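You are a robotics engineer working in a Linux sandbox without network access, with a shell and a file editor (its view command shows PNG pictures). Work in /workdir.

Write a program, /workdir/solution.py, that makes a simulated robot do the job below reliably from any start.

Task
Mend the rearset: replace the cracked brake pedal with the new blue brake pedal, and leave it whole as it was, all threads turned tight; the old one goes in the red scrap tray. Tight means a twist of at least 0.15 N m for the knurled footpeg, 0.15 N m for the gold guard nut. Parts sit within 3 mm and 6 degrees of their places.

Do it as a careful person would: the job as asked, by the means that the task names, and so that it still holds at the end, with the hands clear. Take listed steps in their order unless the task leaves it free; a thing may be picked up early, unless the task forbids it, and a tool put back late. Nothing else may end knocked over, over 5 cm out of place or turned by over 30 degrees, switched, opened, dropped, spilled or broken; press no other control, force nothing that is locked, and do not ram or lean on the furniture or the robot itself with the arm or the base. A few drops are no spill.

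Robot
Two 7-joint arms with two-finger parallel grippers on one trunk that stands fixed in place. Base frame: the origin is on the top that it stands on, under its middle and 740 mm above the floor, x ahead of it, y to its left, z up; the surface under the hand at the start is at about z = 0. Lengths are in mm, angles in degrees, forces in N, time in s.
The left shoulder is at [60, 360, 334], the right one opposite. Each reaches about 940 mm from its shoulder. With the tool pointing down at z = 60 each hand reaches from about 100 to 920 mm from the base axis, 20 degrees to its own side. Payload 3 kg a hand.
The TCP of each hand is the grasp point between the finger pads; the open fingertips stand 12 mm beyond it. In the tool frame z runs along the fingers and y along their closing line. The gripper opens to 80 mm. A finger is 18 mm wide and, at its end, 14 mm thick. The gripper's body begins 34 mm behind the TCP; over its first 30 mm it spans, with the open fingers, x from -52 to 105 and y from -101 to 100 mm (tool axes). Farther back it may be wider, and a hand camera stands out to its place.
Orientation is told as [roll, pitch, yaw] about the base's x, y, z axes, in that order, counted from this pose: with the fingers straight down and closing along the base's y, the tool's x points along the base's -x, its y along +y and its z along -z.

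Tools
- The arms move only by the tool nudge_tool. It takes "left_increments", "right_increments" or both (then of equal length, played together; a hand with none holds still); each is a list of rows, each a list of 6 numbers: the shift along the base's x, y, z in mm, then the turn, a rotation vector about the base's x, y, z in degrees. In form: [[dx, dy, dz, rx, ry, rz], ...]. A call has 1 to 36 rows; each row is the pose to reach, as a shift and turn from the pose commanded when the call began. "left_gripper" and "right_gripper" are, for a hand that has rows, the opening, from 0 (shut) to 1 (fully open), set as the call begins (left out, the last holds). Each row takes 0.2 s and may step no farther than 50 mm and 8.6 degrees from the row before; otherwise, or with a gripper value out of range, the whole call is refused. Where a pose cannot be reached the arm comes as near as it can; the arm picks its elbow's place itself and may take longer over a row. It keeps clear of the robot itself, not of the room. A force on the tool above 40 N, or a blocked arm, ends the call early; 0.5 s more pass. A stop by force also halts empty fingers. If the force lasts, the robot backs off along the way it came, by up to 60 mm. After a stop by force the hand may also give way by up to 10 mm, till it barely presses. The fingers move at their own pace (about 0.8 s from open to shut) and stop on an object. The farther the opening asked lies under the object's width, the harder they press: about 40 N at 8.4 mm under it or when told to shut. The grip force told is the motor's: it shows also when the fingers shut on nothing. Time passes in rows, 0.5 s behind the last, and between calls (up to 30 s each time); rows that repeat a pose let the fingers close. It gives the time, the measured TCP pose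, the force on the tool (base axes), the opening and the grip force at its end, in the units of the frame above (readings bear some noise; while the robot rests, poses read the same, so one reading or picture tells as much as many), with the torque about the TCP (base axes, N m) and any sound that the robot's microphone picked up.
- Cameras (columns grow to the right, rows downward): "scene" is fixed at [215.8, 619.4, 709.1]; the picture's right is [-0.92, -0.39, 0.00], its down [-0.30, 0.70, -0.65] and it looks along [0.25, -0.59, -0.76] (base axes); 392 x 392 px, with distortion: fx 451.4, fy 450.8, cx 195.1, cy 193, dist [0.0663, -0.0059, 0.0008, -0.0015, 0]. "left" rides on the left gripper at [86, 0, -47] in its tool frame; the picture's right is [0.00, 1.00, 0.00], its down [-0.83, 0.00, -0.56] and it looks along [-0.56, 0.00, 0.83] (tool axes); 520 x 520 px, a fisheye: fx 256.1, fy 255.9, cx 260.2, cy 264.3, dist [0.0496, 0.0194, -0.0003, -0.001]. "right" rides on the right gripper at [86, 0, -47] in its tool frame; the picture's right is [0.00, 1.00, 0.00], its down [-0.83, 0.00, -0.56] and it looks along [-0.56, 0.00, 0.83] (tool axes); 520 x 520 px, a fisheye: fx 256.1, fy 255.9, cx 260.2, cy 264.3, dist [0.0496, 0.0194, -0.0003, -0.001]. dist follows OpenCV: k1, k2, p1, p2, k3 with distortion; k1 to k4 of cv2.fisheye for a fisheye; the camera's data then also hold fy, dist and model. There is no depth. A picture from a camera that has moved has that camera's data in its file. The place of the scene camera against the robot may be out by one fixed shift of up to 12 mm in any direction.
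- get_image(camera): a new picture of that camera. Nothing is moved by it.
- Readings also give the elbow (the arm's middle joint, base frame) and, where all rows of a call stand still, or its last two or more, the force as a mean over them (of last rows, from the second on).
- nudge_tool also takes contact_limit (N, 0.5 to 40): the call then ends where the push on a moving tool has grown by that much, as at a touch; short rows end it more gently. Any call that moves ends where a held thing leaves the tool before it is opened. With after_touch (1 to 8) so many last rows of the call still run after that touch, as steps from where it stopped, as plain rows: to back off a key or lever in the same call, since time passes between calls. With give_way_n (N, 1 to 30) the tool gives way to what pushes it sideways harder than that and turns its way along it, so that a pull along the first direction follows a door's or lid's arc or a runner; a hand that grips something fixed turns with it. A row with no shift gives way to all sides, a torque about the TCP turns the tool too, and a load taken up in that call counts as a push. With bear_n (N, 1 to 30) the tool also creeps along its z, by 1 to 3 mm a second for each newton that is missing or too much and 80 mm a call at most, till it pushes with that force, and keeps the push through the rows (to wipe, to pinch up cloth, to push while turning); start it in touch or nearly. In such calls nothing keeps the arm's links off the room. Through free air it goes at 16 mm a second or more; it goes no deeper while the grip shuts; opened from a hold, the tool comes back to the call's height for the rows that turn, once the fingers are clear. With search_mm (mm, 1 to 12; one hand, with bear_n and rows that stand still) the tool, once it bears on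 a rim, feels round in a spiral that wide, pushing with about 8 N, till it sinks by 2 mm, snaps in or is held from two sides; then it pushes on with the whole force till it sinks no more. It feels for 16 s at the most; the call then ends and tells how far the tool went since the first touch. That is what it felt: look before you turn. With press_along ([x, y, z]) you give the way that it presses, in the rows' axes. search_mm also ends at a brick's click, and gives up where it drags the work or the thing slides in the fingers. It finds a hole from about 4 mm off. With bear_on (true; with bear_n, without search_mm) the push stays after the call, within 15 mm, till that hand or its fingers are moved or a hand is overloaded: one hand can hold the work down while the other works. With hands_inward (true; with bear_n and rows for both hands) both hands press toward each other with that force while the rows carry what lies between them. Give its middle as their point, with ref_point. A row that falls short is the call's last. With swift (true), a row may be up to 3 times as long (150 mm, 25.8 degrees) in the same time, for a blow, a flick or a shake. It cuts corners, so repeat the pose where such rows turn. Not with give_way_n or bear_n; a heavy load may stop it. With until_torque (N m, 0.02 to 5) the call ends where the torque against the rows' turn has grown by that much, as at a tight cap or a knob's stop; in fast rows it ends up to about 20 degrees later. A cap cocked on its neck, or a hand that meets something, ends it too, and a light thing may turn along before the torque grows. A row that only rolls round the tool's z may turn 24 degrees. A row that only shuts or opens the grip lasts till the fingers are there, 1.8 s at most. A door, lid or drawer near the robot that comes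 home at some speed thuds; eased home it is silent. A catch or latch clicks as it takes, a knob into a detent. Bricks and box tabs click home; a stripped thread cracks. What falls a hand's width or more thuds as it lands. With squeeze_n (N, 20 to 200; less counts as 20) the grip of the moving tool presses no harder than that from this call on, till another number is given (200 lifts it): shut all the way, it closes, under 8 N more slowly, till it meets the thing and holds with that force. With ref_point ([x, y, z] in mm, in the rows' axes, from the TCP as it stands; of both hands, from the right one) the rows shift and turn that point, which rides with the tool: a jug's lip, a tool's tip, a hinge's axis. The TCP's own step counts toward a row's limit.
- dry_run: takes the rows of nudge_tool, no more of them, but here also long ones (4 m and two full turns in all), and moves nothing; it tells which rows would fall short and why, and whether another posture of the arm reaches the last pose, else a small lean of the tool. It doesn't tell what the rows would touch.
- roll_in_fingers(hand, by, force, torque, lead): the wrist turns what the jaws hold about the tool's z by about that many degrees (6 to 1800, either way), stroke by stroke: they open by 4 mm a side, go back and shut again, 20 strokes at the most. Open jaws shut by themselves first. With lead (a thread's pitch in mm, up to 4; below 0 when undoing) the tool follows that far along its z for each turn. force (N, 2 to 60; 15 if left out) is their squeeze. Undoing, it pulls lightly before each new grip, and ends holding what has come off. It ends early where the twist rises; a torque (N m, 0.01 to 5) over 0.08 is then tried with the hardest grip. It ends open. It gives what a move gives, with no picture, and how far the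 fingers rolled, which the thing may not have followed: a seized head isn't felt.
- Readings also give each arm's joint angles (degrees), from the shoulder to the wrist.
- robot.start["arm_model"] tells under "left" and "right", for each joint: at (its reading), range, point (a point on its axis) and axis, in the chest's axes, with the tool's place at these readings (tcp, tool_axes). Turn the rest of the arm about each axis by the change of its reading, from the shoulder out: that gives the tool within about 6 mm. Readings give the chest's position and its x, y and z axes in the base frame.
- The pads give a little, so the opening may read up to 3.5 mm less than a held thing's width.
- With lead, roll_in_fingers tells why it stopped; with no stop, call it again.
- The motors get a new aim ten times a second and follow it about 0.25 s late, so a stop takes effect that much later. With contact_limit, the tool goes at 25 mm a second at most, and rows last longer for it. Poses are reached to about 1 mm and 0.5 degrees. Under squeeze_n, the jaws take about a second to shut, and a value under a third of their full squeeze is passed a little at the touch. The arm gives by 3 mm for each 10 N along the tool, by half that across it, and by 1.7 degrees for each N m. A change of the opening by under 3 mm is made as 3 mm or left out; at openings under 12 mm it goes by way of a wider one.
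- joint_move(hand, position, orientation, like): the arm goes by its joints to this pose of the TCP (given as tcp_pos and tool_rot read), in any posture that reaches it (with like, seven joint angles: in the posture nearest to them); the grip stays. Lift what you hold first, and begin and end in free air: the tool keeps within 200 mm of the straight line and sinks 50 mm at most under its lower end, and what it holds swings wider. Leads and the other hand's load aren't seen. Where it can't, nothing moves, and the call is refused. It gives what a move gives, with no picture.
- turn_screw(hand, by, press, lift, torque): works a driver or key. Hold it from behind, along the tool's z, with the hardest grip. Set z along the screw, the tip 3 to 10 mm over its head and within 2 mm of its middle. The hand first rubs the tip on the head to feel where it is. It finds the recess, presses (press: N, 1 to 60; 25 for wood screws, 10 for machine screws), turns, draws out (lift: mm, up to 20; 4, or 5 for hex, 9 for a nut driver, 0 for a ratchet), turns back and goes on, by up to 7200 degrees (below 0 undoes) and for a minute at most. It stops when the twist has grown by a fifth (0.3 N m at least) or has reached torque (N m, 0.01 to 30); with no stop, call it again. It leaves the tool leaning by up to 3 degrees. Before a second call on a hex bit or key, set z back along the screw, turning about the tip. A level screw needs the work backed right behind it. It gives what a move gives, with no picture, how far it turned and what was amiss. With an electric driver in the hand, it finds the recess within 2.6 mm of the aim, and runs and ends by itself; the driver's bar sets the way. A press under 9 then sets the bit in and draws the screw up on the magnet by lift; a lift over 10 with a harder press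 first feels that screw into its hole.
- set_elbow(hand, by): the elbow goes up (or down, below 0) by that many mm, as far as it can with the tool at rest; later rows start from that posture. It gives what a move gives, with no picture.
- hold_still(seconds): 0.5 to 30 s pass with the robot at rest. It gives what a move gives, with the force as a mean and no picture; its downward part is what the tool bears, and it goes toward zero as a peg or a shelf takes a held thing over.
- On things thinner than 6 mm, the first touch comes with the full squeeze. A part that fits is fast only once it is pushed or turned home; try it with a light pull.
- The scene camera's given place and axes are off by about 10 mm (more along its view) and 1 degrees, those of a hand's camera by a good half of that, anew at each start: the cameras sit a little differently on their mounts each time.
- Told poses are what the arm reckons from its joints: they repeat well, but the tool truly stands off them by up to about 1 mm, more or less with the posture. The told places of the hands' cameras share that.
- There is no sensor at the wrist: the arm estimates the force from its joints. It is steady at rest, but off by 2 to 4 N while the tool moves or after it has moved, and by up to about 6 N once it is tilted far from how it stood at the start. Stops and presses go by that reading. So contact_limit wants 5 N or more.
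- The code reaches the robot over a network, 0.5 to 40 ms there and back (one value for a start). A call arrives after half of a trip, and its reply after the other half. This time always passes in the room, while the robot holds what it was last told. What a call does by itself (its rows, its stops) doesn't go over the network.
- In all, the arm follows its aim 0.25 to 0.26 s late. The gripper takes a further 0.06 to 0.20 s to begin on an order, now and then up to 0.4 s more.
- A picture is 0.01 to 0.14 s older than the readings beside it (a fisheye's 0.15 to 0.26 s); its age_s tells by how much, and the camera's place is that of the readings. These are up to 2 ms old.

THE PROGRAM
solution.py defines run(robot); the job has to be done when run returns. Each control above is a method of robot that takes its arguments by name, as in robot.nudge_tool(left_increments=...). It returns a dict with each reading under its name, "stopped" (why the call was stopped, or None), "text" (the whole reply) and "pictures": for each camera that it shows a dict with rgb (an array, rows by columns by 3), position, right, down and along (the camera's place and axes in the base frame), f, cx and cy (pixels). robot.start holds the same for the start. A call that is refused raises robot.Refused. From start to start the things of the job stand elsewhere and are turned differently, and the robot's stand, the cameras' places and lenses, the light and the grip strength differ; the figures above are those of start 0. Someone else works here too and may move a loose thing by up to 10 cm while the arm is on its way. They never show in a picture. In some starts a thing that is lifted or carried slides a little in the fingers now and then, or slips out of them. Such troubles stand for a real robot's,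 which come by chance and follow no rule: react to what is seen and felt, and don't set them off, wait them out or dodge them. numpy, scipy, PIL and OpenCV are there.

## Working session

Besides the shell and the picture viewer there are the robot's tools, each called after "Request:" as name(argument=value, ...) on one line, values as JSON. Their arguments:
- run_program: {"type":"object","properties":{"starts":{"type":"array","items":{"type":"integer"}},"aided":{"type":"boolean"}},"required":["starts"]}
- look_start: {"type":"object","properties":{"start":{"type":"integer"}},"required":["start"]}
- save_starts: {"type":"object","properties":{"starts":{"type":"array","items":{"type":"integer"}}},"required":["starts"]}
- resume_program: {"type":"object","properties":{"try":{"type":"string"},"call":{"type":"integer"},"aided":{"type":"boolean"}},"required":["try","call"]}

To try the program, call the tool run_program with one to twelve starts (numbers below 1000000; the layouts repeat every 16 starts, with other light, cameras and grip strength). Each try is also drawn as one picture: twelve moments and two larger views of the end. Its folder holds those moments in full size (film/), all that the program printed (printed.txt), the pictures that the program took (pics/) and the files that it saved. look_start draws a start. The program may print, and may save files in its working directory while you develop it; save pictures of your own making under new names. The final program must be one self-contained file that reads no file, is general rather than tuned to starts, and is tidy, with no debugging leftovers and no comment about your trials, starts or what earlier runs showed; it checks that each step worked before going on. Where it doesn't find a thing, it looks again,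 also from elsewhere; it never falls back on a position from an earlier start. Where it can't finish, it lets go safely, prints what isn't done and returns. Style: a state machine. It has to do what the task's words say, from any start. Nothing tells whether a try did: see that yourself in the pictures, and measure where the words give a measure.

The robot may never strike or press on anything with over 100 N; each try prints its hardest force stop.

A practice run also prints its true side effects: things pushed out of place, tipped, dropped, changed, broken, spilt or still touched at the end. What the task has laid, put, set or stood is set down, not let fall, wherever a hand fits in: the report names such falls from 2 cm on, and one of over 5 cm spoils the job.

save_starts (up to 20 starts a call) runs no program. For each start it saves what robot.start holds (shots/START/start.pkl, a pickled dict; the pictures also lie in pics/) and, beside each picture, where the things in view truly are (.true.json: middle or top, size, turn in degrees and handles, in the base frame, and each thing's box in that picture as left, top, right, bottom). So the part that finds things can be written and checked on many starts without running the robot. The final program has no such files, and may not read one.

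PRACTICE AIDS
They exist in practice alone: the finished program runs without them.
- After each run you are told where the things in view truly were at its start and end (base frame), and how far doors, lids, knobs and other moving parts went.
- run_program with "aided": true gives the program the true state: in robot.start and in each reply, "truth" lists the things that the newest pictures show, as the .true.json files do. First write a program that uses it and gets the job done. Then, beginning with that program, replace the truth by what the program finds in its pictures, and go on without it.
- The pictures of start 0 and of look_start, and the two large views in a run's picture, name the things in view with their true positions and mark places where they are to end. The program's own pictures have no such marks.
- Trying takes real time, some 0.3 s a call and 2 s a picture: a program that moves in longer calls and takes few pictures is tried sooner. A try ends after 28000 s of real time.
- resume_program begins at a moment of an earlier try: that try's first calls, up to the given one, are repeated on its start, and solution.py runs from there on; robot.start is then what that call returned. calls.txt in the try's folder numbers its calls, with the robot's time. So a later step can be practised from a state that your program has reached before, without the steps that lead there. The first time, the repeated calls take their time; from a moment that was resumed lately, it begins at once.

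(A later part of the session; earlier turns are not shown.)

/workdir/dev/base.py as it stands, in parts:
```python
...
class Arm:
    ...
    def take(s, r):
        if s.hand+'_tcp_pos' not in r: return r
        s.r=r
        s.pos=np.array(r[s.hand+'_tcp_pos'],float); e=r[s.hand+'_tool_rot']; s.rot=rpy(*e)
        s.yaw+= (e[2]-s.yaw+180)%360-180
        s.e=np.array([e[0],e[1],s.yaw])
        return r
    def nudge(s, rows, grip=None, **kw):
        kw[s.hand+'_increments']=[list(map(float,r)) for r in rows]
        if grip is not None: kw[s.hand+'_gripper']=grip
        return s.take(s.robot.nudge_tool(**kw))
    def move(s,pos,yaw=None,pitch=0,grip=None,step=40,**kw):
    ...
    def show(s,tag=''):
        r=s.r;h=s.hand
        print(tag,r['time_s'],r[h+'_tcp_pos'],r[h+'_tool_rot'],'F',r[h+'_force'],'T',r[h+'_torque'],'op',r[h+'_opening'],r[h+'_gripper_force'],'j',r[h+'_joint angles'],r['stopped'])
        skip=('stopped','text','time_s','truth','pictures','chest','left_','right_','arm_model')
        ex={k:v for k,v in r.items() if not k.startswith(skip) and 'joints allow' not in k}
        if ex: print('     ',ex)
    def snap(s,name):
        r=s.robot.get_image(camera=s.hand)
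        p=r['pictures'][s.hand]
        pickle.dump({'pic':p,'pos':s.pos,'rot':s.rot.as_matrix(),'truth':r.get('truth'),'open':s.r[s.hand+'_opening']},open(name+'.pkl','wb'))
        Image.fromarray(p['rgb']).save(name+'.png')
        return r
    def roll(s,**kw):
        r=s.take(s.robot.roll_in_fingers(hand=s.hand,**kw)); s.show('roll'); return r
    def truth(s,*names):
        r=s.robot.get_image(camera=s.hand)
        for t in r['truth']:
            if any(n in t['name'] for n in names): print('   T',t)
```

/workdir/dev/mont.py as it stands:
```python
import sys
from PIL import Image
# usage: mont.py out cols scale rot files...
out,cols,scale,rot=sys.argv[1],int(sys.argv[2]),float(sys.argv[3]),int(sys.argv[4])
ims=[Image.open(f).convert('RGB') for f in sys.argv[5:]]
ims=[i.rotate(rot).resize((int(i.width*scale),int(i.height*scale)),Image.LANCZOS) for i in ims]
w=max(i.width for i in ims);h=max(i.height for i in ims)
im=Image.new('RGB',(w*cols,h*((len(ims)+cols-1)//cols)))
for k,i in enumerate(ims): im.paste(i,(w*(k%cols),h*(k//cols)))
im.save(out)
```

View /tmp/a.png

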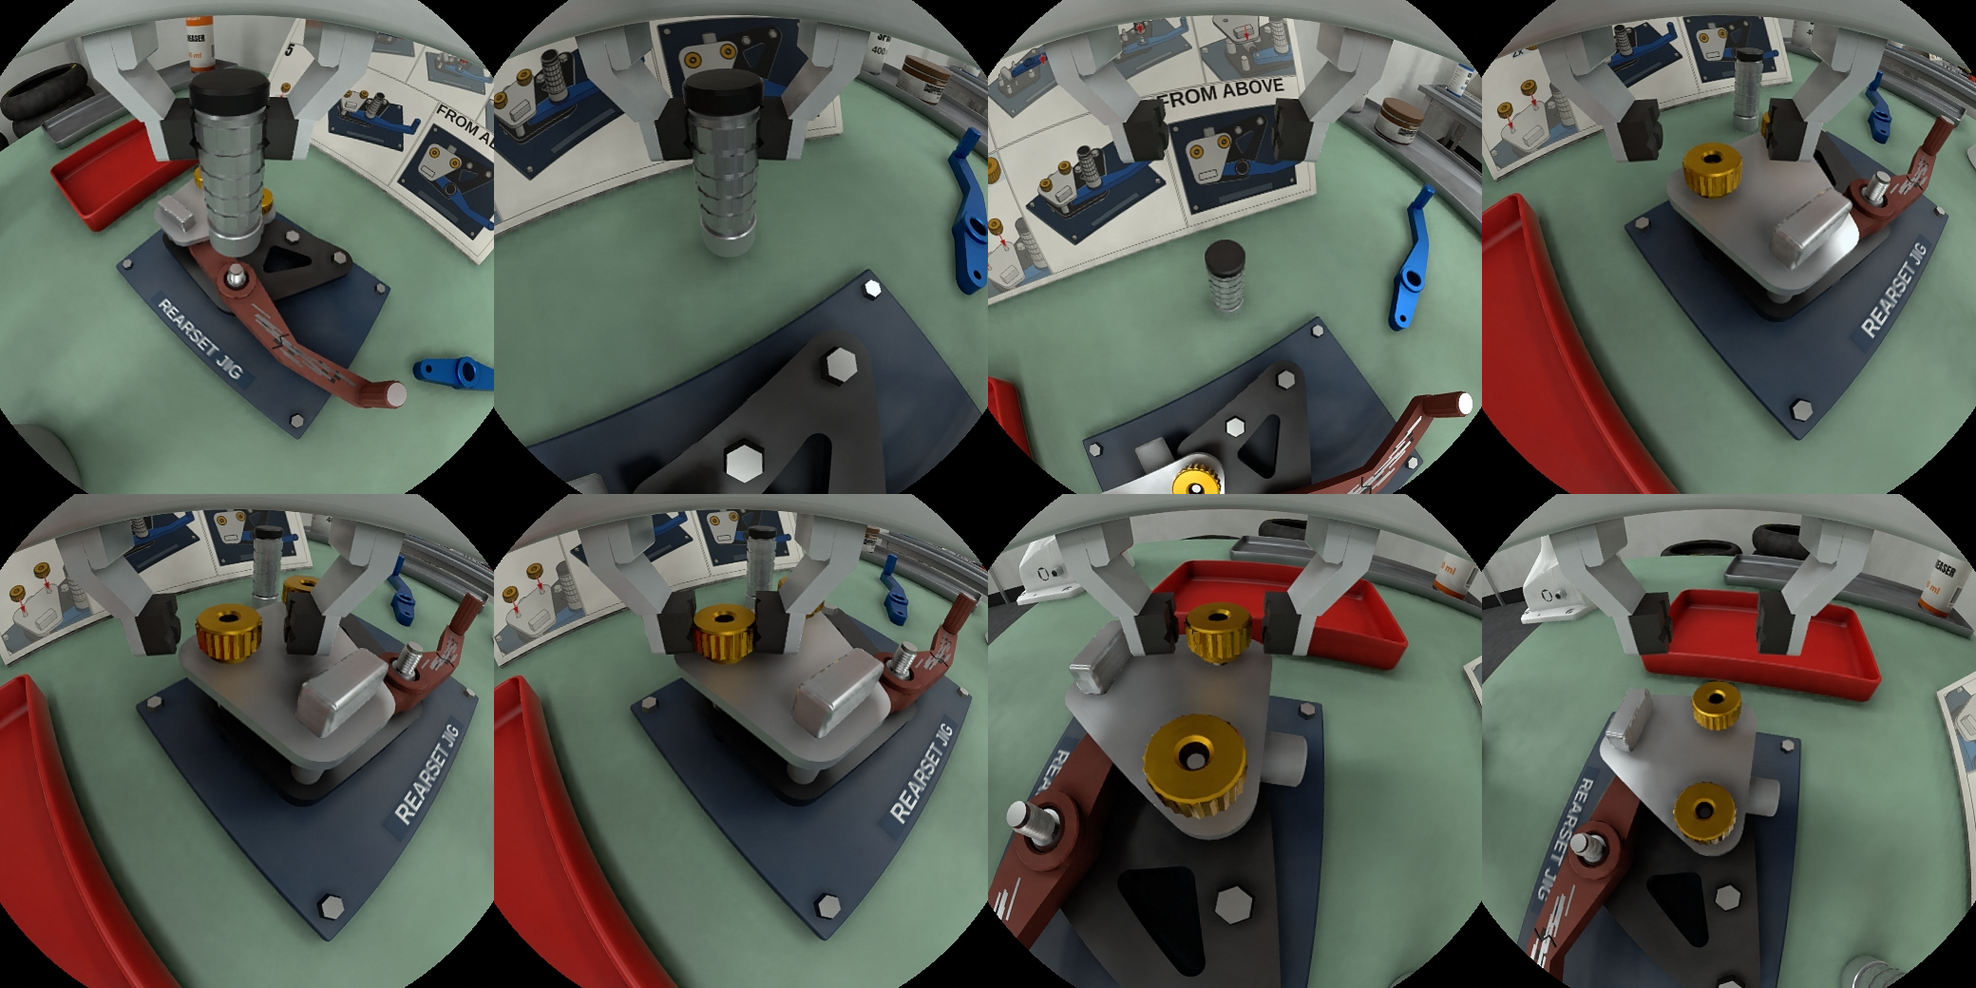

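```bash
cd /workdir; cat dev/base.py > solution.py; cat >> solution.py <<'EOF'
def park(L,x,y,yaw,z=25):
    L.move([x,y,125],yaw); L.move([x,y,z],yaw,step=25); L.show()
    L.nudge([[0,0,-1.0*i,0,0,0] for i in range(1,22)],contact_limit=6); L.show('down')
    L.nudge([[0]*6]*3,grip=0.45); L.show()
    L.nudge([[0,0,20*i,0,0,0] for i in range(1,6)])
def run(robot):
    R=Arm(robot,'right'); L=Arm(robot,'left')
    L.move([299,11,130],60); L.show()
    L.take(robot.joint_move(hand='left',position=[299,11,130],orientation=[0,0,-150],like=[50,2,0,152,0,25,-100])); L.yaw=-150; L.show('jm')
    L.move([299,11,79],-150,step=10); L.show(); L.snap('n1')
    r=L.roll(by=-1800,force=20,lead=-1.0); L.truth('nut')
    L.snap('n3')
    L.nudge([[0,0,5*i,0,0,0] for i in range(1,9)]); L.show(); L.snap('n4'); L.truth('nut')
    park(L,410,20,-100); L.truth('nut')
    L.move([296,-39,130],-150); L.move([296,-39,75],-150,step=10); L.show()
    for k in range(4):
        r=L.roll(by=-1800,force=20,lead=-1.0); L.truth('nut')
        if r['stopped']: break
        L.move(L.pos,-150)
    L.nudge([[0,0,5*i,0,0,0] for i in range(1,9)]); L.show(); L.snap('n5'); L.truth('nut')
    park(L,405,-35,-100); L.truth('nut')
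    L.move([270,0,150],-100); L.snap('g0')
    L.move([250,0,150],-10); L.snap('g1')
    L.move([300,0,120],-10); L.snap('g2')
    L.move([280,-30,120],-100); L.snap('g3')
    L.move([250,0,120],-190); L.snap('g4')
    L.move([250,0,120],-100); L.show()
EOF
```

```text
(no output)
```

Request:
resume_program(try="runs/005_start0", call=67, aided=true)

```text
start 0: the program ran to its end; ended at 447 s after 46 calls; force stops 0; side effects: none; picture: runs/006_start0/film.png
truly, at the start (base frame, mm): blue brake pedal middle [283.0, -316.0, 23.0], turned -67.0 degrees; heel guard middle [277.0, -8.0, 64.0], turned -100.0 degrees; knurled footpeg middle [241.0, -54.0, 87.0], turned -100.0 degrees; gold guard nut middle [299.0, 11.0, 66.0], turned -100.0 degrees; gold guard nut middle [296.0, -39.0, 66.0], turned -100.0 degrees; cracked brake pedal middle [230.0, -91.0, 53.0], turned -100.0 degrees; red scrap tray top [342.0, 172.0, 4.0], turned -100.0 degrees; awning degreaser can middle [714.0, 349.0, 107.0], turned -100.0 degrees; awning silicone spray can middle [545.0, -596.0, 107.0], turned -100.0 degrees; steel drip pan middle [542.0, 380.0, 10.0], turned -100.0 degrees; rearset leaflet middle [573.0, -127.0, 133.0], turned -107.0 degrees; awning copper paste tin middle [426.0, -580.0, 34.0], turned -100.0 degrees; red scrap tray middle [342.0, 172.0, 15.0], turned -100.0 degrees
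truly, at the end (base frame, mm): blue brake pedal middle [283.0, -316.0, 23.0], turned -67.0 degrees; heel guard middle [277.0, -8.0, 64.0], turned -100.0 degrees; knurled footpeg middle [384.0, -130.0, 40.0], turned 80.0 degrees; gold guard nut middle [340.0, 15.0, 16.0], turned 91.0 degrees; gold guard nut middle [296.0, -39.0, 66.0], turned -100.0 degrees; cracked brake pedal middle [230.0, -91.0, 53.0], turned -100.0 degrees; red scrap tray top [342.0, 172.0, 4.0], turned -100.0 degrees; red scrap tray middle [342.0, 172.0, 15.0], turned -100.0 degrees; rearset leaflet middle [573.0, -127.0, 133.0], turned -107.0 degrees; awning silicone spray can middle [545.0, -596.0, 107.0], turned -100.0 degrees; awning copper paste tin middle [426.0, -580.0, 34.0], turned -100.0 degrees; steel drip pan middle [542.0, 380.0, 10.0], turned -100.0 degrees
ne
      {'left hand out of reach, approached as far as the arm can': "row 1 (row 1: the arm would meet the robot's body; short by 7.0 mm and 7.0 degrees)"}
roll 429.6 [339.9, 14.6, 124.9] [-0.5, 0.1, 114.5] F [-0.8, -0.8, 0.1] T [0.0, -0.2, -0.25] op 0.0 8.7 j [138.7, 54.6, -82.7, 142.1, 71.0, 58.1, 118.9] the jaws are shut, and hold nothing
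      {'fingers rolled': 0.0, 'strokes': 0}
   T {'name': 'gold guard nut', 'centre': [340.0, 15.0, 16.0], 'size': [22.0, 22.0, 15.0], 'yaw': 91.0, 'tilt': 0, 'foot_top_z': [8.0, 23.0]}
   T {'name': 'gold guard nut', 'centre': [296.0, -39.0, 66.0], 'size': [22.0, 22.0, 15.0], 'yaw': -100.0, 'tilt': 0, 'foot_top_z': [59.0, 74.0]}
 430.3 [339.8, 14.5, 126.1] [-0.5, 0.1, 114.5] F [-0.7, -0.9, 0.1] T [0.0, -0.21, -0.24] op 0.0 8.6 j [138.8, 54.5, -82.9, 142.1, 70.9, 58.2, 119.0] None
      {'left hand out of reach, approached as far as the arm can': "row 1 (row 1: the arm would meet the robot's body; short by 4.0 mm and 0.0 degrees)"}
   T {'name': 'gold guard nut', 'centre': [340.0, 15.0, 16.0], 'size': [22.0, 22.0, 15.0], 'yaw': 91.0, 'tilt': 0, 'foot_top_z': [8.0, 23.0]}
   T {'name': 'gold guard nut', 'centre': [296.0, -39.0, 66.0], 'size': [22.0, 22.0, 15.0], 'yaw': -100.0, 'tilt': 0, 'foot_top_z': [59.0, 74.0]}
 431.9 [339.9, 14.5, 126.0] [-0.5, 0.1, 114.5] F [-0.7, -0.9, 0.1] T [0.01, -0.21, -0.24] op 0.0 8.3 j [138.8, 54.5, -82.9, 142.1, 70.9, 58.2, 119.0] None
      {'left hand out of reach, approached as far as the arm can': "row 1 (row 1: the arm would meet the robot's body; short by 6.0 mm and 7.0 degrees)"}
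down 436.6 [339.9, 14.6, 104.3] [-0.5, 0.1, 114.5] F [-1.4, -0.8, -0.3] T [-0.05, -0.21, -0.09] op 0.0 8.1 j [136.0, 53.0, -78.2, 141.8, 72.5, 54.6, 118.3] None
 438.1 [339.8, 14.6, 104.3] [-0.5, 0.1, 114.5] F [-1.4, -0.8, -0.3] T [-0.04, -0.22, -0.09] op 36.0 0.1 j [136.0, 53.0, -78.2, 141.8, 72.5, 54.6, 118.2] None
   T {'name': 'gold guard nut', 'centre': [340.0, 15.0, 16.0], 'size': [22.0, 22.0, 15.0], 'yaw': 91.0, 'tilt': 0, 'foot_top_z': [8.0, 23.0]}
   T {'name': 'gold guard nut', 'centre': [296.0, -39.0, 66.0], 'size': [22.0, 22.0, 15.0], 'yaw': -100.0, 'tilt': 0, 'foot_top_z': [59.0, 74.0]}
 446.8 [339.7, 14.6, 125.5] [-0.5, 0.1, 114.5] F [-1.1, -1.0, -2.5] T [0.06, -0.15, -0.22] op 36.0 0.1 j [138.9, 54.7, -82.8, 142.1, 71.1, 58.4, 118.9] None
      {'left hand out of reach, approached as far as the arm can': "row 1 (row 1: the arm would meet the robot's body; short by 5.0 mm and 7.0 degrees)"}
```

```bash
cd /workdir/runs/006_start0; head -24 printed.txt | cut -c1-300
```

```text
 346.1 [299.1, 11.6, 129.4] [0.1, -0.2, 60.2] F [-0.1, -0.8, -0.7] T [0.0, -0.11, -0.14] op 31.9 0.1 j [138.2, 14.3, -77.9, 150.8, 29.0, 29.5, 95.1] None
jm 351.2 [299.0, 11.3, 129.7] [0.0, -0.1, -149.7] F [-1.8, -1.0, -0.3] T [0.11, -0.2, -0.18] op 31.9 0.0 j [63.2, 2.1, -7.5, 152.2, 0.8, 25.7, -94.8] None
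 361.9 [298.5, 11.4, 79.1] [-0.1, 0.0, -149.8] F [-1.6, -2.0, -0.1] T [0.21, -0.25, -0.22] op 31.9 0.1 j [-15.1, 28.2, 61.6, 147.2, -55.1, 30.4, -55.4] None
roll 410.1 [299.5, 11.3, 86.5] [-0.4, 0.1, 30.7] F [-2.6, -1.3, -2.1] T [0.1, -0.33, -0.24] op 20.0 19.0 j [34.7, 10.4, 18.7, 151.8, -10.3, 18.2, 93.6] it has come off its thread and is still held
      {'fingers rolled': -720.0, 'strokes': 5}
   T {'name': 'gold guard nut', 'centre': [299.0, 11.0, 77.0], 'size': [22.0, 22.0, 15.0], 'yaw': 8.0, 'tilt': 0, 'foot_top_z': [70.0, 85.0]}
   T {'name': 'gold guard nut', 'centre': [296.0, -39.0, 66.0], 'size': [22.0, 22.0, 15.0], 'yaw': -100.0, 'tilt': 0, 'foot_top_z': [59.0, 74.0]}
 412.4 [299.1, 11.1, 126.7] [-0.4, 0.1, 30.7] F [-0.3, -1.1, -2.0] T [-0.03, -0.08, -0.26] op 20.0 19.3 j [33.2, 2.7, 21.9, 152.4, -2.2, 24.7, 87.8] None
   T {'name': 'gold guard nut', 'centre': [299.0, 11.0, 118.0], 'size': [22.0, 22.0, 15.0], 'yaw': 8.0, 'tilt': 0, 'foot_top_z': [110.0, 125.0]}
   T {'name': 'gold guard nut', 'centre': [296.0, -39.0, 66.0], 'size': [22.0, 22.0, 15.0], 'yaw': -100.0, 'tilt': 0, 'foot_top_z': [59.0, 74.0]}
 417.8 [339.6, 14.7, 126.0] [-0.5, 0.1, 114.5] F [-1.6, -1.4, -0.6] T [0.05, -0.22, -0.25] op 20.0 18.3 j [138.9, 54.6, -82.9, 142.1, 71.0, 58.3, 119.0] None
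      {'left hand out of reach, approached as far as the arm can': "row 1 (row 1: the arm would meet the robot's body; short by 6.0 mm and 7.0 degrees)"}
down 422.5 [340.0, 15.1, 105.5] [-0.5, 0.1, 114.5] F [-0.9, -0.2, 0.2] T [0.03, -0.12, -0.18] op 20.0 19.9 j [136.1, 53.0, -78.5, 141.9, 72.4, 54.7, 118.2] None
 423.8 [340.1, 15.2, 104.5] [-0.5, 0.1, 114.5] F [-0.8, -0.2, 0.1] T [0.02, -0.16, -0.15] op 36.0 0.1 j [136.0, 53.0, -78.3, 141.8, 72.5, 54.6, 118.2] None
   T {'name': 'gold guard nut', 'centre': [340.0, 15.0, 16.0], 'size': [22.0, 22.0, 15.0], 'yaw': 91.0, 'tilt': 0, 'foot_top_z': [8.0, 23.0]}
   T {'name': 'gold guard nut', 'centre': [296.0, -39.0, 66.0], 'size': [22.0, 22.0, 15.0], 'yaw': -100.0, 'tilt': 0, 'foot_top_z': [59.0, 74.0]}
 426.1 [340.0, 14.6, 125.1] [-0.5, 0.1, 114.5] F [-0.7, -0.8, 0.1] T [0.02, -0.21, -0.24] op 36.0 0.1 j [138.7, 54.6, -82.7, 142.1, 71.0, 58.2, 118.9] None
      {'left hand out of reach, approached as far as the arm can': "row 1 (row 1: the arm would meet the robot's body; short by 7.0 mm and 7.0 degrees)"}
roll 429.6 [339.9, 14.6, 124.9] [-0.5, 0.1, 114.5] F [-0.8, -0.8, 0.1] T [0.0, -0.2, -0.25] op 0.0 8.7 j [138.7, 54.6, -82.7, 142.1, 71.0, 58.1, 118.9] the jaws are shut, and hold nothing
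      {'fingers rolled': 0.0, 'strokes': 0}
   T {'name': 'gold guard nut', 'centre': [340.0, 15.0, 16.0], 'size': [22.0, 22.0, 15.0], 'yaw': 91.0, 'tilt': 0, 'foot_top_z': [8.0, 23.0]}
   T {'name': 'gold guard nut', 'centre': [296.0, -39.0, 66.0], 'size': [22.0, 22.0, 15.0], 'yaw': -100.0, 'tilt': 0, 'foot_top_z': [59.0, 74.0]}
 430.3 [339.8, 14.5, 126.1] [-0.5, 0.1, 114.5] F [-0.7, -0.9, 0.1] T [0.0, -0.21, -0.24] op 0.0 8.6 j [138.8, 54.5, -82.9, 142.1, 70.9, 58.2, 119.0] None
      {'left hand out of reach, approached as far as the arm can': "row 1 (row 1: the arm would meet the robot's body; short by 4.0 mm and 0.0 degrees)"}
```

```bash
cd /workdir; grep -n "412.4" runs/006_start0/calls.txt; cat > dev/base.py <<'EOF'
import numpy as np, math, pickle, json
from scipy.spatial.transform import Rotation as Rot
from PIL import Image
R0 = np.diag([-1.0, 1.0, -1.0])
def rpy(r,p,y): return Rot.from_euler('xyz',[r,p,y],degrees=True)
class Arm:
    def __init__(s, robot, hand):
        s.robot=robot; s.hand=hand; s.side=1 if hand=='left' else -1; s.take(robot.start); s.sync()
    def take(s, r):
        s.r=r
        s.pos=np.array(r[s.hand+'_tcp_pos'],float); e=r[s.hand+'_tool_rot']; s.rot=rpy(*e)
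        s.j=r[s.hand+'_joint angles']
        g=math.degrees(math.atan2(s.pos[1]-360*s.side,s.pos[0]-60))+s.side*s.j[6]
        s.yaw=g+(e[2]-g+180)%360-180
        s.e=np.array([e[0],e[1],s.yaw])
        return r
    def sync(s): s.cpos=s.pos.copy(); s.ce=s.e.copy()
    def nudge(s, rows, grip=None, **kw):
        kw[s.hand+'_increments']=[list(map(float,r)) for r in rows]
        if grip is not None: kw[s.hand+'_gripper']=grip
        r=s.take(s.robot.nudge_tool(**kw))
        if r['stopped'] or 'bear_n' in kw or any('out of reach' in k for k in r): s.sync()
        else:
            s.cpos=s.cpos+rows[-1][:3]
            e=(Rot.from_rotvec(rows[-1][3:],degrees=True)*rpy(*s.ce)).as_euler('xyz',degrees=True)
            e[2]=s.yaw+(e[2]-s.yaw+180)%360-180; s.ce=e
        return r
    def move(s,pos,yaw=None,pitch=0,grip=None,step=40,**kw):
        if yaw is None: yaw=s.ce[2]
        e1=np.array([0,pitch,yaw]); pos=np.array(pos,float)
        for _ in range(3):
            d=pos-s.cpos; de=e1-s.ce
            n=max(1,math.ceil(np.linalg.norm(d)/step),math.ceil(np.linalg.norm(de)/8))
            m=min(n,20)if np.linalg.norm(de)>160 else min(n,34)
            rows=[np.r_[d*(i+1)/n,(rpy(*(s.ce+de*(i+1)/n))*rpy(*s.ce).inv()).as_rotvec(degrees=True)] for i in range(m)]
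            r=s.nudge(rows+[rows[-1]],grip,**kw)
            if m==n: break
        if np.linalg.norm(s.pos-pos)>3 and 'contact_limit' not in kw:
            s.show('MISS'); raise RuntimeError('missed %s'%pos)
        return r
    def show(s,tag=''):
        r=s.r;h=s.hand
        print(tag,r['time_s'],r[h+'_tcp_pos'],s.e.round(1),'F',r[h+'_force'],'T',r[h+'_torque'],'op',r[h+'_opening'],r[h+'_gripper_force'],'j',np.round(r[h+'_joint angles']).astype(int),r['stopped'])
        skip=('stopped','text','time_s','truth','pictures','chest','left_','right_','arm_model')
        ex={k:v for k,v in r.items() if not k.startswith(skip) and 'joints allow' not in k}
        if ex: print('     ',ex)
    def snap(s,name):
        r=s.robot.get_image(camera=s.hand)
        p=r['pictures'][s.hand]
        pickle.dump({'pic':p,'pos':s.pos,'rot':s.rot.as_matrix(),'truth':r.get('truth'),'open':s.r[s.hand+'_opening'],'j':s.j},open(name+'.pkl','wb'))
        Image.fromarray(p['rgb']).save(name+'.png')
        s.tr=r.get('truth')
        return r
    def roll(s,**kw):
        r=s.take(s.robot.roll_in_fingers(hand=s.hand,**kw)); s.sync(); s.show('roll'); return r
    def truth(s,*names):
        r=s.robot.get_image(camera=s.hand)
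        for t in r['truth']:
            if any(n in t['name'] for n in names): print('   T',t['name'],t['centre'],t['yaw'],t['tilt'],t['foot_top_z'])
EOF
cat dev/base.py > solution.py; cat >> solution.py <<'EOF'
def park(L,x,y,yaw,z=22):
    L.move([x,y,125],yaw); L.move([x,y,z],yaw,step=25); L.show()
    L.nudge([[0,0,-1.0*i,0,0,0] for i in range(1,16)],contact_limit=6); L.show('down')
    L.nudge([[0]*6]*3,grip=0.45); L.show()
    L.nudge([[0,0,20*i,0,0,0] for i in range(1,6)])
def run(robot):
    R=Arm(robot,'right'); L=Arm(robot,'left')
    park(L,410,20,-100); L.truth('nut')
    L.move([296,-39,130],-200); L.move([296,-39,75],-200,step=10); L.show()
    for k in range(4):
        r=L.roll(by=-1800,force=20,lead=-1.0); L.truth('nut')
        if r['stopped']: break
        L.move(L.pos,-200)
    L.nudge([[0,0,5*i,0,0,0] for i in range(1,9)]); L.show(); L.snap('n5'); L.truth('nut')
    park(L,405,-35,-100); L.truth('nut')
    L.move([270,0,150],-100); L.snap('g0')
    L.move([250,0,150],-10); L.snap('g1')
    L.move([300,0,120],-10); L.snap('g2')
    L.move([280,-30,120],-100); L.snap('g3')
    L.move([250,0,120],-190); L.snap('g4')
    L.move([250,0,120],-100); L.show()
EOF
```

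```text
76:76 412.4 s nudge_tool
77:77 412.4 s get_image
```

Request:
resume_program(try="runs/006_start0", call=76, aided=true)

```text
start 0: the program ran to its end; ended at 628 s after 39 calls; force stops 0; side effects: none; picture: runs/007_start0/film.png
truly, at the start (base frame, mm): blue brake pedal middle [283.0, -316.0, 23.0], turned -67.0 degrees; heel guard middle [277.0, -8.0, 64.0], turned -100.0 degrees; knurled footpeg middle [241.0, -54.0, 87.0], turned -100.0 degrees; gold guard nut middle [299.0, 11.0, 66.0], turned -100.0 degrees; gold guard nut middle [296.0, -39.0, 66.0], turned -100.0 degrees; cracked brake pedal middle [230.0, -91.0, 53.0], turned -100.0 degrees; red scrap tray top [342.0, 172.0, 4.0], turned -100.0 degrees; awning degreaser can middle [714.0, 349.0, 107.0], turned -100.0 degrees; awning silicone spray can middle [545.0, -596.0, 107.0], turned -100.0 degrees; steel drip pan middle [542.0, 380.0, 10.0], turned -100.0 degrees; rearset leaflet middle [573.0, -127.0, 133.0], turned -107.0 degrees; awning copper paste tin middle [426.0, -580.0, 34.0], turned -100.0 degrees; red scrap tray middle [342.0, 172.0, 15.0], turned -100.0 degrees
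truly, at the end (base frame, mm): blue brake pedal middle [283.0, -316.0, 23.0], turned -67.0 degrees; heel guard middle [276.0, -8.0, 64.0], turned -100.0 degrees; knurled footpeg middle [384.0, -130.0, 40.0], turned 80.0 degrees; gold guard nut middle [409.0, 20.0, 8.0], turned -123.0 degrees; gold guard nut middle [402.0, -34.0, 8.0], turned 147.0 degrees; cracked brake pedal middle [230.0, -91.0, 53.0], turned -100.0 degrees; red scrap tray top [342.0, 172.0, 4.0], turned -100.0 degrees; red scrap tray middle [342.0, 172.0, 15.0], turned -100.0 degrees; rearset leaflet middle [573.0, -127.0, 133.0], turned -107.0 degrees; awning silicone spray can middle [545.0, -596.0, 107.0], turned -100.0 degrees; awning copper paste tin middle [426.0, -580.0, 34.0], turned -100.0 degrees
as the tool got
 421.4 [411.0, 20.8, 19.3] [  -0.5   -0.2 -100.3] F [1.8, 2.6, 2.2] T [-0.09, 0.23, -0.5] op 36.0 0.1 j [ 23  30  17 136 -26  18 -37] None
   T gold guard nut [409.0, 20.0, 8.0] -123.0 0 [0.0, 15.0]
   T gold guard nut [296.0, -39.0, 66.0] -100.0 0 [59.0, 74.0]
 428.1 [295.4, -38.9, 74.7] [   0.6    0.4 -199.8] F [-1.3, -1.7, 0.5] T [0.09, -0.28, -0.13] op 36.0 0.0 j [  16   22   38  143  -34   23 -116] None
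roll 491.2 [296.2, -39.5, 76.4] [-0.6  1.1 80.5] F [-0.1, -2.2, -1.0] T [0.19, -0.04, -0.22] op 33.9 0.1 j [ 96  20 -32 143  30  22 118] None
      {'fingers rolled': -880.0, 'strokes': 6}
   T gold guard nut [409.0, 20.0, 8.0] -123.0 0 [0.0, 15.0]
   T gold guard nut [296.0, -39.0, 69.0] -32.0 0 [61.0, 76.0]
roll 565.3 [296.3, -39.2, 79.0] [ 0.2 -0.1 80. ] F [-1.2, 0.2, -1.4] T [-0.09, -0.1, -0.14] op 33.1 0.0 j [ 99  20 -35 142  29  24 118] None
      {'fingers rolled': -1000.0, 'strokes': 6}
   T gold guard nut [409.0, 20.0, 8.0] -123.0 0 [0.0, 15.0]
   T gold guard nut [296.0, -39.0, 71.0] -123.0 0 [64.0, 79.0]
roll 598.0 [297.2, -39.0, 85.3] [ 0.  0. 80.] F [-0.1, -2.0, 0.4] T [0.15, -0.1, -0.14] op 20.0 19.4 j [100  19 -37 143  28  24 119] it has come off its thread and is still held
      {'fingers rolled': -460.0, 'strokes': 3}
   T gold guard nut [409.0, 20.0, 8.0] -123.0 0 [0.0, 15.0]
   T gold guard nut [297.0, -39.0, 78.0] -33.0 0 [70.0, 85.0]
 600.1 [296.6, -39.4, 124.9] [ 0.  0. 80.] F [-1.0, -1.5, -1.8] T [0.08, -0.26, -0.07] op 20.0 19.1 j [122  17 -59 143  29  31 119] None
   T gold guard nut [409.0, 20.0, 8.0] -123.0 0 [0.0, 15.0]
   T gold guard nut [297.0, -39.0, 117.0] -33.0 0 [110.0, 125.0]
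 608.0 [404.2, -35.2, 22.5] [ -0.3   0.2 -99.9] F [1.4, -0.3, 1.2] T [-0.07, 0.18, -0.08] op 20.0 19.3 j [ 68  32 -16 129  24  22 -68] None
down 609.5 [404.2, -35.2, 21.5] [  -0.6    0.  -100.1] F [2.7, -0.3, 0.7] T [0.0, 0.27, -0.19] op 20.0 19.0 j [ 68  32 -16 129  24  22 -68] stopped in row 5 (left hand): the force on the tool changed by as much as was asked; the commanded pose now lies on the row's line, as far along as the tool got
 610.8 [404.2, -35.1, 21.9] [ -0.3   0.1 -99.8] F [2.6, 0.4, 1.3] T [-0.02, 0.18, -0.23] op 36.0 0.0 j [ 68  32 -16 129  24  22 -68] None
   T gold guard nut [409.0, 20.0, 8.0] -123.0 0 [0.0, 15.0]
   T gold guard nut [402.0, -34.0, 8.0] 147.0 0 [0.0, 15.0]
 628.0 [250.4, -0.1, 119.3] [  0.7   0.1 -99.5] F [-1.2, 0.2, -1.1] T [-0.07, -0.18, -0.12] op 36.0 0.0 j [ 57   2   5 155  -2  23 -36] None
```

```bash
cd /workdir/runs/007_start0; tail -3 calls.txt; python3 ../../dev/mont.py /tmp/a.png 3 1.25 180 n5.png g0.png g1.png g2.png g3.png g4.png
```

```text
113 624.8 s nudge_tool
114 624.8 s get_image
115 628.0 s nudge_tool
```

View /tmp/a.png

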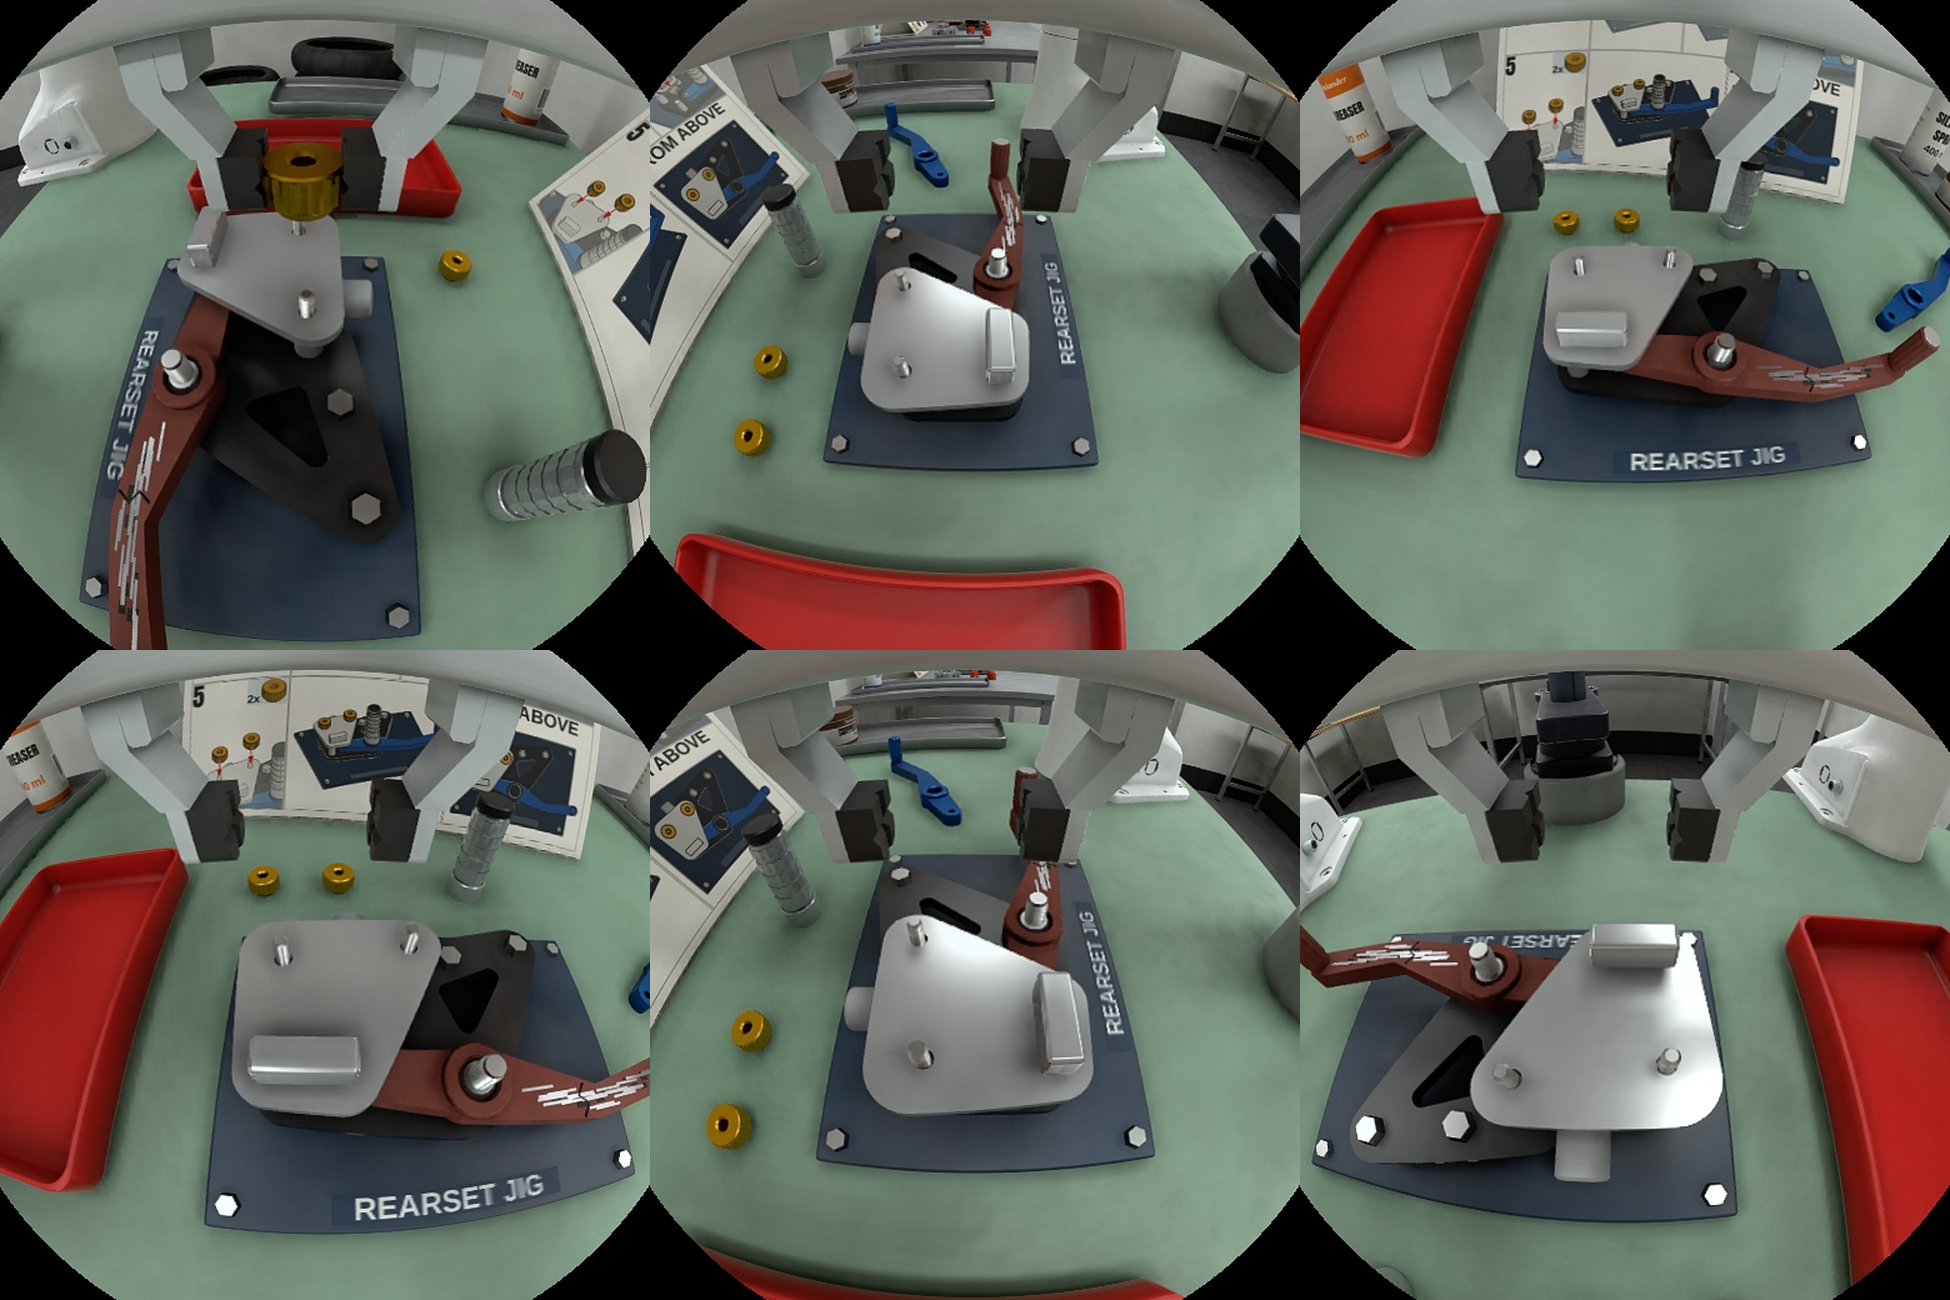

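```bash
cd /workdir; cat > dev/vis.py <<'EOF'
import numpy as np, cv2, pickle, math
from scipy.spatial.transform import Rotation as Rot
class View:
    def __init__(s,p,corr=np.zeros(6)):
        s.p=p; s.rgb=p['rgb']; s.c0=np.array(p['position'],float)
        M=np.array([p['right'],p['down'],p['along']],float).T
        u,_,vt=np.linalg.svd(M); s.R0=u@vt
        s.f=np.array([p['f'],p['fy']]); s.cc=np.array([p['cx'],p['cy']]); s.k=np.array(p['dist'])
        s.set(corr)
    def set(s,corr):
        s.c=s.c0+s.R0@corr[:3]; s.R=s.R0@Rot.from_rotvec(corr[3:6],degrees=True).as_matrix(); return s
    def proj(s,P):
        q=(np.asarray(P,float)-s.c)@s.R
        r=np.hypot(q[...,0],q[...,1])+1e-12; t=np.arctan2(r,q[...,2]); t2=t*t; k=s.k
        td=t*(1+t2*(k[0]+t2*(k[1]+t2*(k[2]+t2*k[3]))))
        return q[...,:2]*(td/r)[...,None]*s.f+s.cc
    def ray(s,uv):
        m=(np.asarray(uv,float)-s.cc)/s.f; td=np.hypot(m[...,0],m[...,1])+1e-12; t=td.copy(); k=s.k
        for _ in range(8):
            t2=t*t; t=td/(1+t2*(k[0]+t2*(k[1]+t2*(k[2]+t2*k[3]))))
        d=np.concatenate([m*(np.sin(t)/td)[...,None],np.cos(t)[...,None]],-1)
        return d@s.R.T
    def onplane(s,uv,z):
        d=s.ray(uv); return s.c+d*((z-s.c[2])/d[...,2])[...,None]
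    def sample(s,P,img=None):
        uv=s.proj(P).astype(np.float32)
        return cv2.remap(s.rgb if img is None else img,uv[...,0],uv[...,1],cv2.INTER_CUBIC)
def load(f,corr=np.zeros(6)):
    d=pickle.load(open(f,'rb')); v=View(d['pic'],corr); v.d=d; return v
def frame(x,y,yaw):
    c,s=math.cos(math.radians(yaw)),math.sin(math.radians(yaw))
    R=np.array([[c,-s,0],[s,c,0],[0,0,1]]); o=np.array([x,y,0.])
    return lambda P: np.asarray(P,float)@R.T+o
def ortho(v,F,z,x0,x1,y0,y1,res=4,grid=10):
    xs=np.arange(x0,x1,1/res); ys=np.arange(y1,y0,-1/res)
    X,Y=np.meshgrid(xs,ys); im=v.sample(F(np.stack([X,Y,np.full_like(X,z)],-1))).copy()
    if grid:
        ov=im.copy()
        for x in range(int(math.ceil(x0/grid)*grid),x1,grid):
            u=int((x-x0)*res); cv2.line(ov,(u,0),(u,im.shape[0]),(255,255,0) if x else (255,0,255),1)
        for y in range(int(math.ceil(y0/grid)*grid),y1,grid):
            u=int((y1-y)*res); cv2.line(ov,(0,u),(im.shape[1],u),(255,255,0) if y else (255,0,255),1)
        im=cv2.addWeighted(im,0.75,ov,0.25,0)
        for x in range(int(math.ceil(x0/grid)*grid),x1,grid):
            if x%(2*grid)==0: cv2.putText(im,str(x),(int((x-x0)*res)+1,12),0,0.4,(255,255,255),1)
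        for y in range(int(math.ceil(y0/grid)*grid),y1,grid):
            if y%(2*grid)==0: cv2.putText(im,str(y),(1,int((y1-y)*res)-1),0,0.4,(255,255,255),1)
    return im
def save(f,im): cv2.imwrite(f,np.ascontiguousarray(im[...,::-1]))
EOF
cat > /tmp/t.py <<'EOF'
import sys; sys.path.insert(0,'/workdir/dev')
from vis import *
F=frame(241,-54,-100)
a=ortho(load('/workdir/runs/002_start0/j0.pkl'),F,11,-130,140,-70,120,3.5)
b=ortho(load('/workdir/runs/007_start0/g1.pkl'),F,11,-130,140,-70,120,3.5)
save('/tmp/a.png',np.hstack([a,b]))
EOF
python3 /tmp/t.py
```

```text
(no output)
```

View /tmp/a.png

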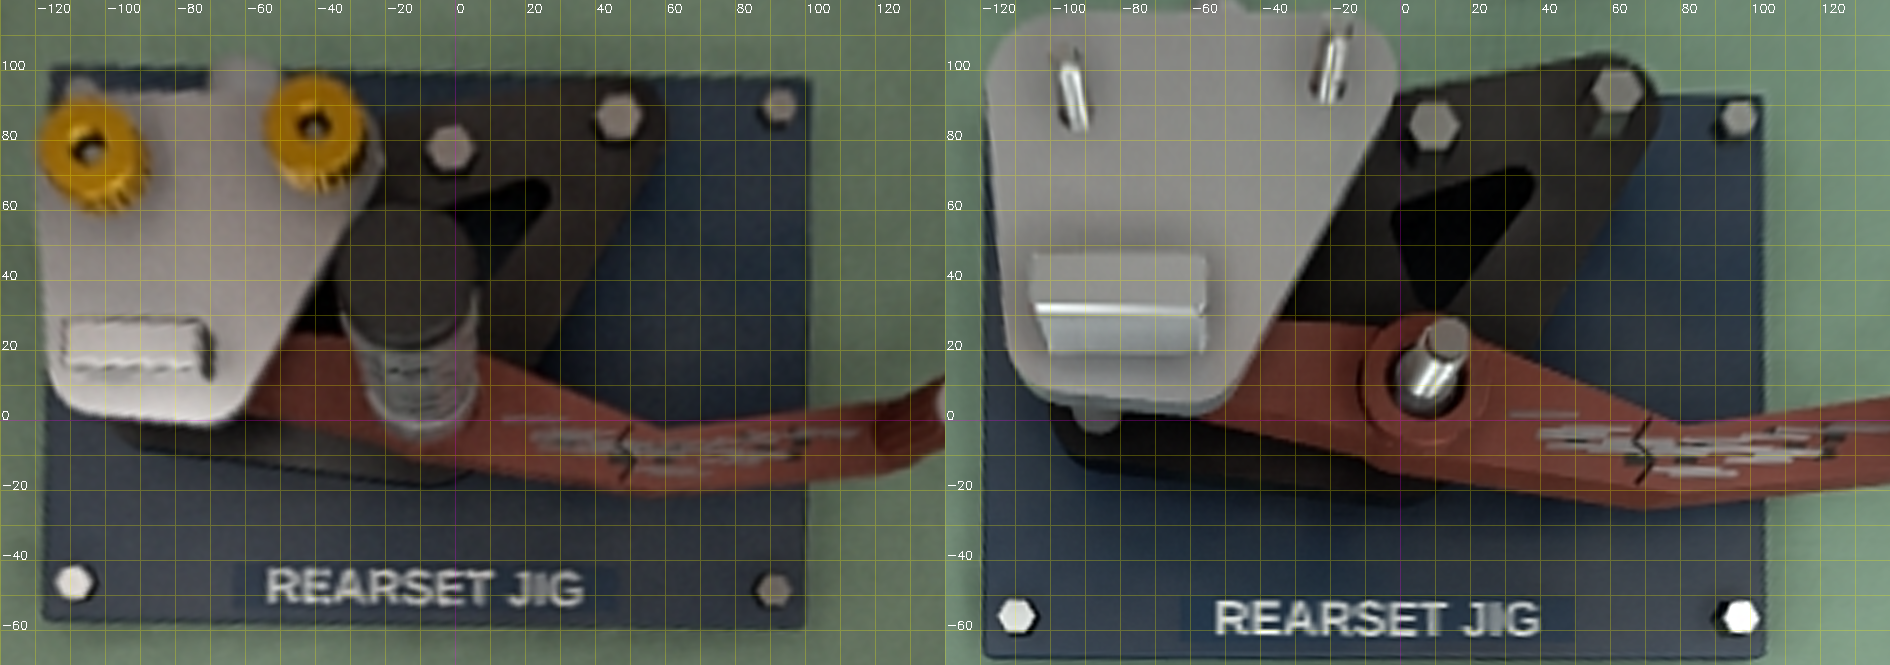

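```bash
cd /workdir; cat > dev/ba.py <<'EOF'
import sys,glob; sys.path.insert(0,'/workdir/dev')
from vis import *
from scipy.optimize import least_squares
def blob(v,F,b,rad=12,res=6):
    xs=np.arange(-rad,rad,1/res); X,Y=np.meshgrid(xs,xs)
    P=F(np.stack([X+b[0],Y+b[1],np.full_like(X,b[2])],-1))
    uv=v.proj(P)
    if uv.min()<5 or uv.max()>514 or np.hypot(*(uv.reshape(-1,2)-260).T).max()>290: return None
    im=v.sample(P).astype(float); g=cv2.GaussianBlur(im.mean(2),(0,0),2)
    disc=(np.hypot(X,Y)<b[3]*0.8).astype(float); ring=((np.hypot(X,Y)>b[3]*1.15)&(np.hypot(X,Y)<b[3]*1.6)).astype(float)
    sc=cv2.filter2D(g,-1,disc/disc.sum()-ring/ring.sum(),borderType=cv2.BORDER_REPLICATE)
    sc[np.hypot(X,Y)>rad-b[3]-1]=-1e9
    i=np.unravel_index(sc.argmax(),sc.shape)
    if sc[i]<20: return None
    d=np.hypot(X-X[i],Y-Y[i]); top=np.median(g[d<b[3]*0.6]); bg=np.median(g[(d>b[3]*1.2)&(d<b[3]*1.6)])
    m=(np.abs(g-top)<(top-bg)/2)&(d<b[3]*1.5)
    n,l=cv2.connectedComponents(m.astype(np.uint8)); m=l==l[i]
    if not m[i]: return None
    a=m.sum()/res**2
    if not 0.7<a/(np.pi*b[3]**2)<1.3: return None
    return v.proj(F([X[m].mean()+b[0],Y[m].mean()+b[1],b[2]])),a
def run(files,B,corr=np.zeros(6),F=frame(241,-54,-100)):
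    vs=[load(f) for f in files]
    for it in range(3):
        obs=[]
        for i,v in enumerate(vs):
            v.set(corr)
            for k,b in enumerate(B):
                o=blob(v,F,b,rad=14 if it==0 else 9)
                if o is not None: obs.append((i,k,o[0],o[1]))
        def res(x):
            for v in vs: v.set(x[:6])
            P=F(x[6:].reshape(-1,3))
            return np.concatenate([vs[i].proj(P[k])-uv for i,k,uv,a in obs])
        r=least_squares(res,np.r_[corr,B[:,:3].ravel()],loss='cauchy',f_scale=0.5 if it else 2)
        corr=r.x[:6]; B[:,:3]=r.x[6:].reshape(-1,3)
        e=np.hypot(*r.fun.reshape(-1,2).T)
        print(len(obs),'med',np.median(e).round(2),corr.round(2))
    print(B.round(2)); print([np.sqrt(np.median([o[3] for o in obs if o[1]==k])/np.pi).round(2) for k in range(len(B))])
    for i,f in enumerate(files): print(f[-14:],[(o[1],round(float(x),1)) for o,x in zip(obs,e) if o[0]==i])
    return corr,B
if __name__=='__main__':
    B=np.array([[-109,-53,11,4.8],[95,-53,11,4.8],[95,87,11,4.8],[-109,87,11,4.8],[4,69,29,5.8],[46,77,29,5.8]],float)
    R='/workdir/runs/'
    files=[R+'004_start0/%s.pkl'%n for n in 's0 s1 s2 f0 f2 f3'.split()]+[R+'005_start0/%s.pkl'%n for n in 'a0 a1 a2 n0 n3 n4'.split()]+[R+'007_start0/%s.pkl'%n for n in 'n5 g0 g1 g2 g3 g4'.split()]
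    run(files,B)
EOF
python3 dev/ba.py
```

```text
46 med 0.52 [-6.   11.19 -1.62 -0.57 -0.37 -0.07]
74 med 0.38 [-5.5   1.87 14.29 -0.42 -0.68 -0.15]
75 med 0.36 [-5.56  2.91 12.78 -0.41 -0.66 -0.13]
[[-99.33 -46.5   12.     4.8 ]
 [ 98.65 -47.16  11.65   4.8 ]
 [ 98.75  90.42  12.46   4.8 ]
 [-98.93  91.18  12.39   4.8 ]
 [  5.89  65.97  35.37   5.8 ]
 [ 50.01  74.87  35.32   5.8 ]]
[np.float64(4.37), np.float64(4.49), np.float64(4.42), np.float64(4.37), np.float64(5.58), np.float64(5.55)]
_start0/s0.pkl [(0, 0.3), (1, 0.4), (2, 0.3), (3, 0.3), (4, 2.8), (5, 0.2)]
_start0/s1.pkl [(0, 0.4), (1, 0.2), (2, 0.6), (3, 0.4), (5, 0.2)]
_start0/s2.pkl [(0, 0.3), (1, 0.3), (2, 0.3), (5, 0.4)]
_start0/f0.pkl [(0, 0.3), (1, 0.3), (2, 0.5), (4, 1.9)]
_start0/f2.pkl [(0, 0.1), (1, 0.1), (4, 1.9)]
_start0/f3.pkl [(0, 0.3), (1, 0.3), (2, 0.2), (4, 0.3), (5, 0.3)]
_start0/a0.pkl [(0, 0.3), (1, 0.4), (2, 0.3), (4, 0.7), (5, 0.5)]
_start0/a1.pkl [(2, 0.8), (5, 0.3)]
_start0/a2.pkl [(2, 0.1), (3, 1.3), (4, 0.9), (5, 0.8)]
_start0/n0.pkl [(0, 0.2), (1, 0.5), (3, 0.1)]
_start0/n3.pkl [(3, 0.9), (4, 0.4)]
_start0/n4.pkl [(0, 1.5), (3, 0.2), (4, 1.0)]
_start0/n5.pkl [(0, 1.3), (2, 0.2), (3, 0.7), (4, 0.0), (5, 0.4)]
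_start0/g0.pkl [(0, 0.3), (1, 0.2), (2, 0.1), (3, 0.3), (5, 0.3)]
_start0/g1.pkl [(0, 0.2), (1, 0.2), (2, 0.6), (4, 0.8), (5, 0.6)]
_start0/g2.pkl [(0, 1.4), (2, 0.9), (4, 1.9), (5, 0.8)]
_start0/g3.pkl [(0, 0.8), (1, 1.3), (2, 0.7), (3, 0.1), (4, 1.8), (5, 0.3)]
_start0/g4.pkl [(0, 1.8), (3, 0.6), (4, 0.4), (5, 0.4)]
```

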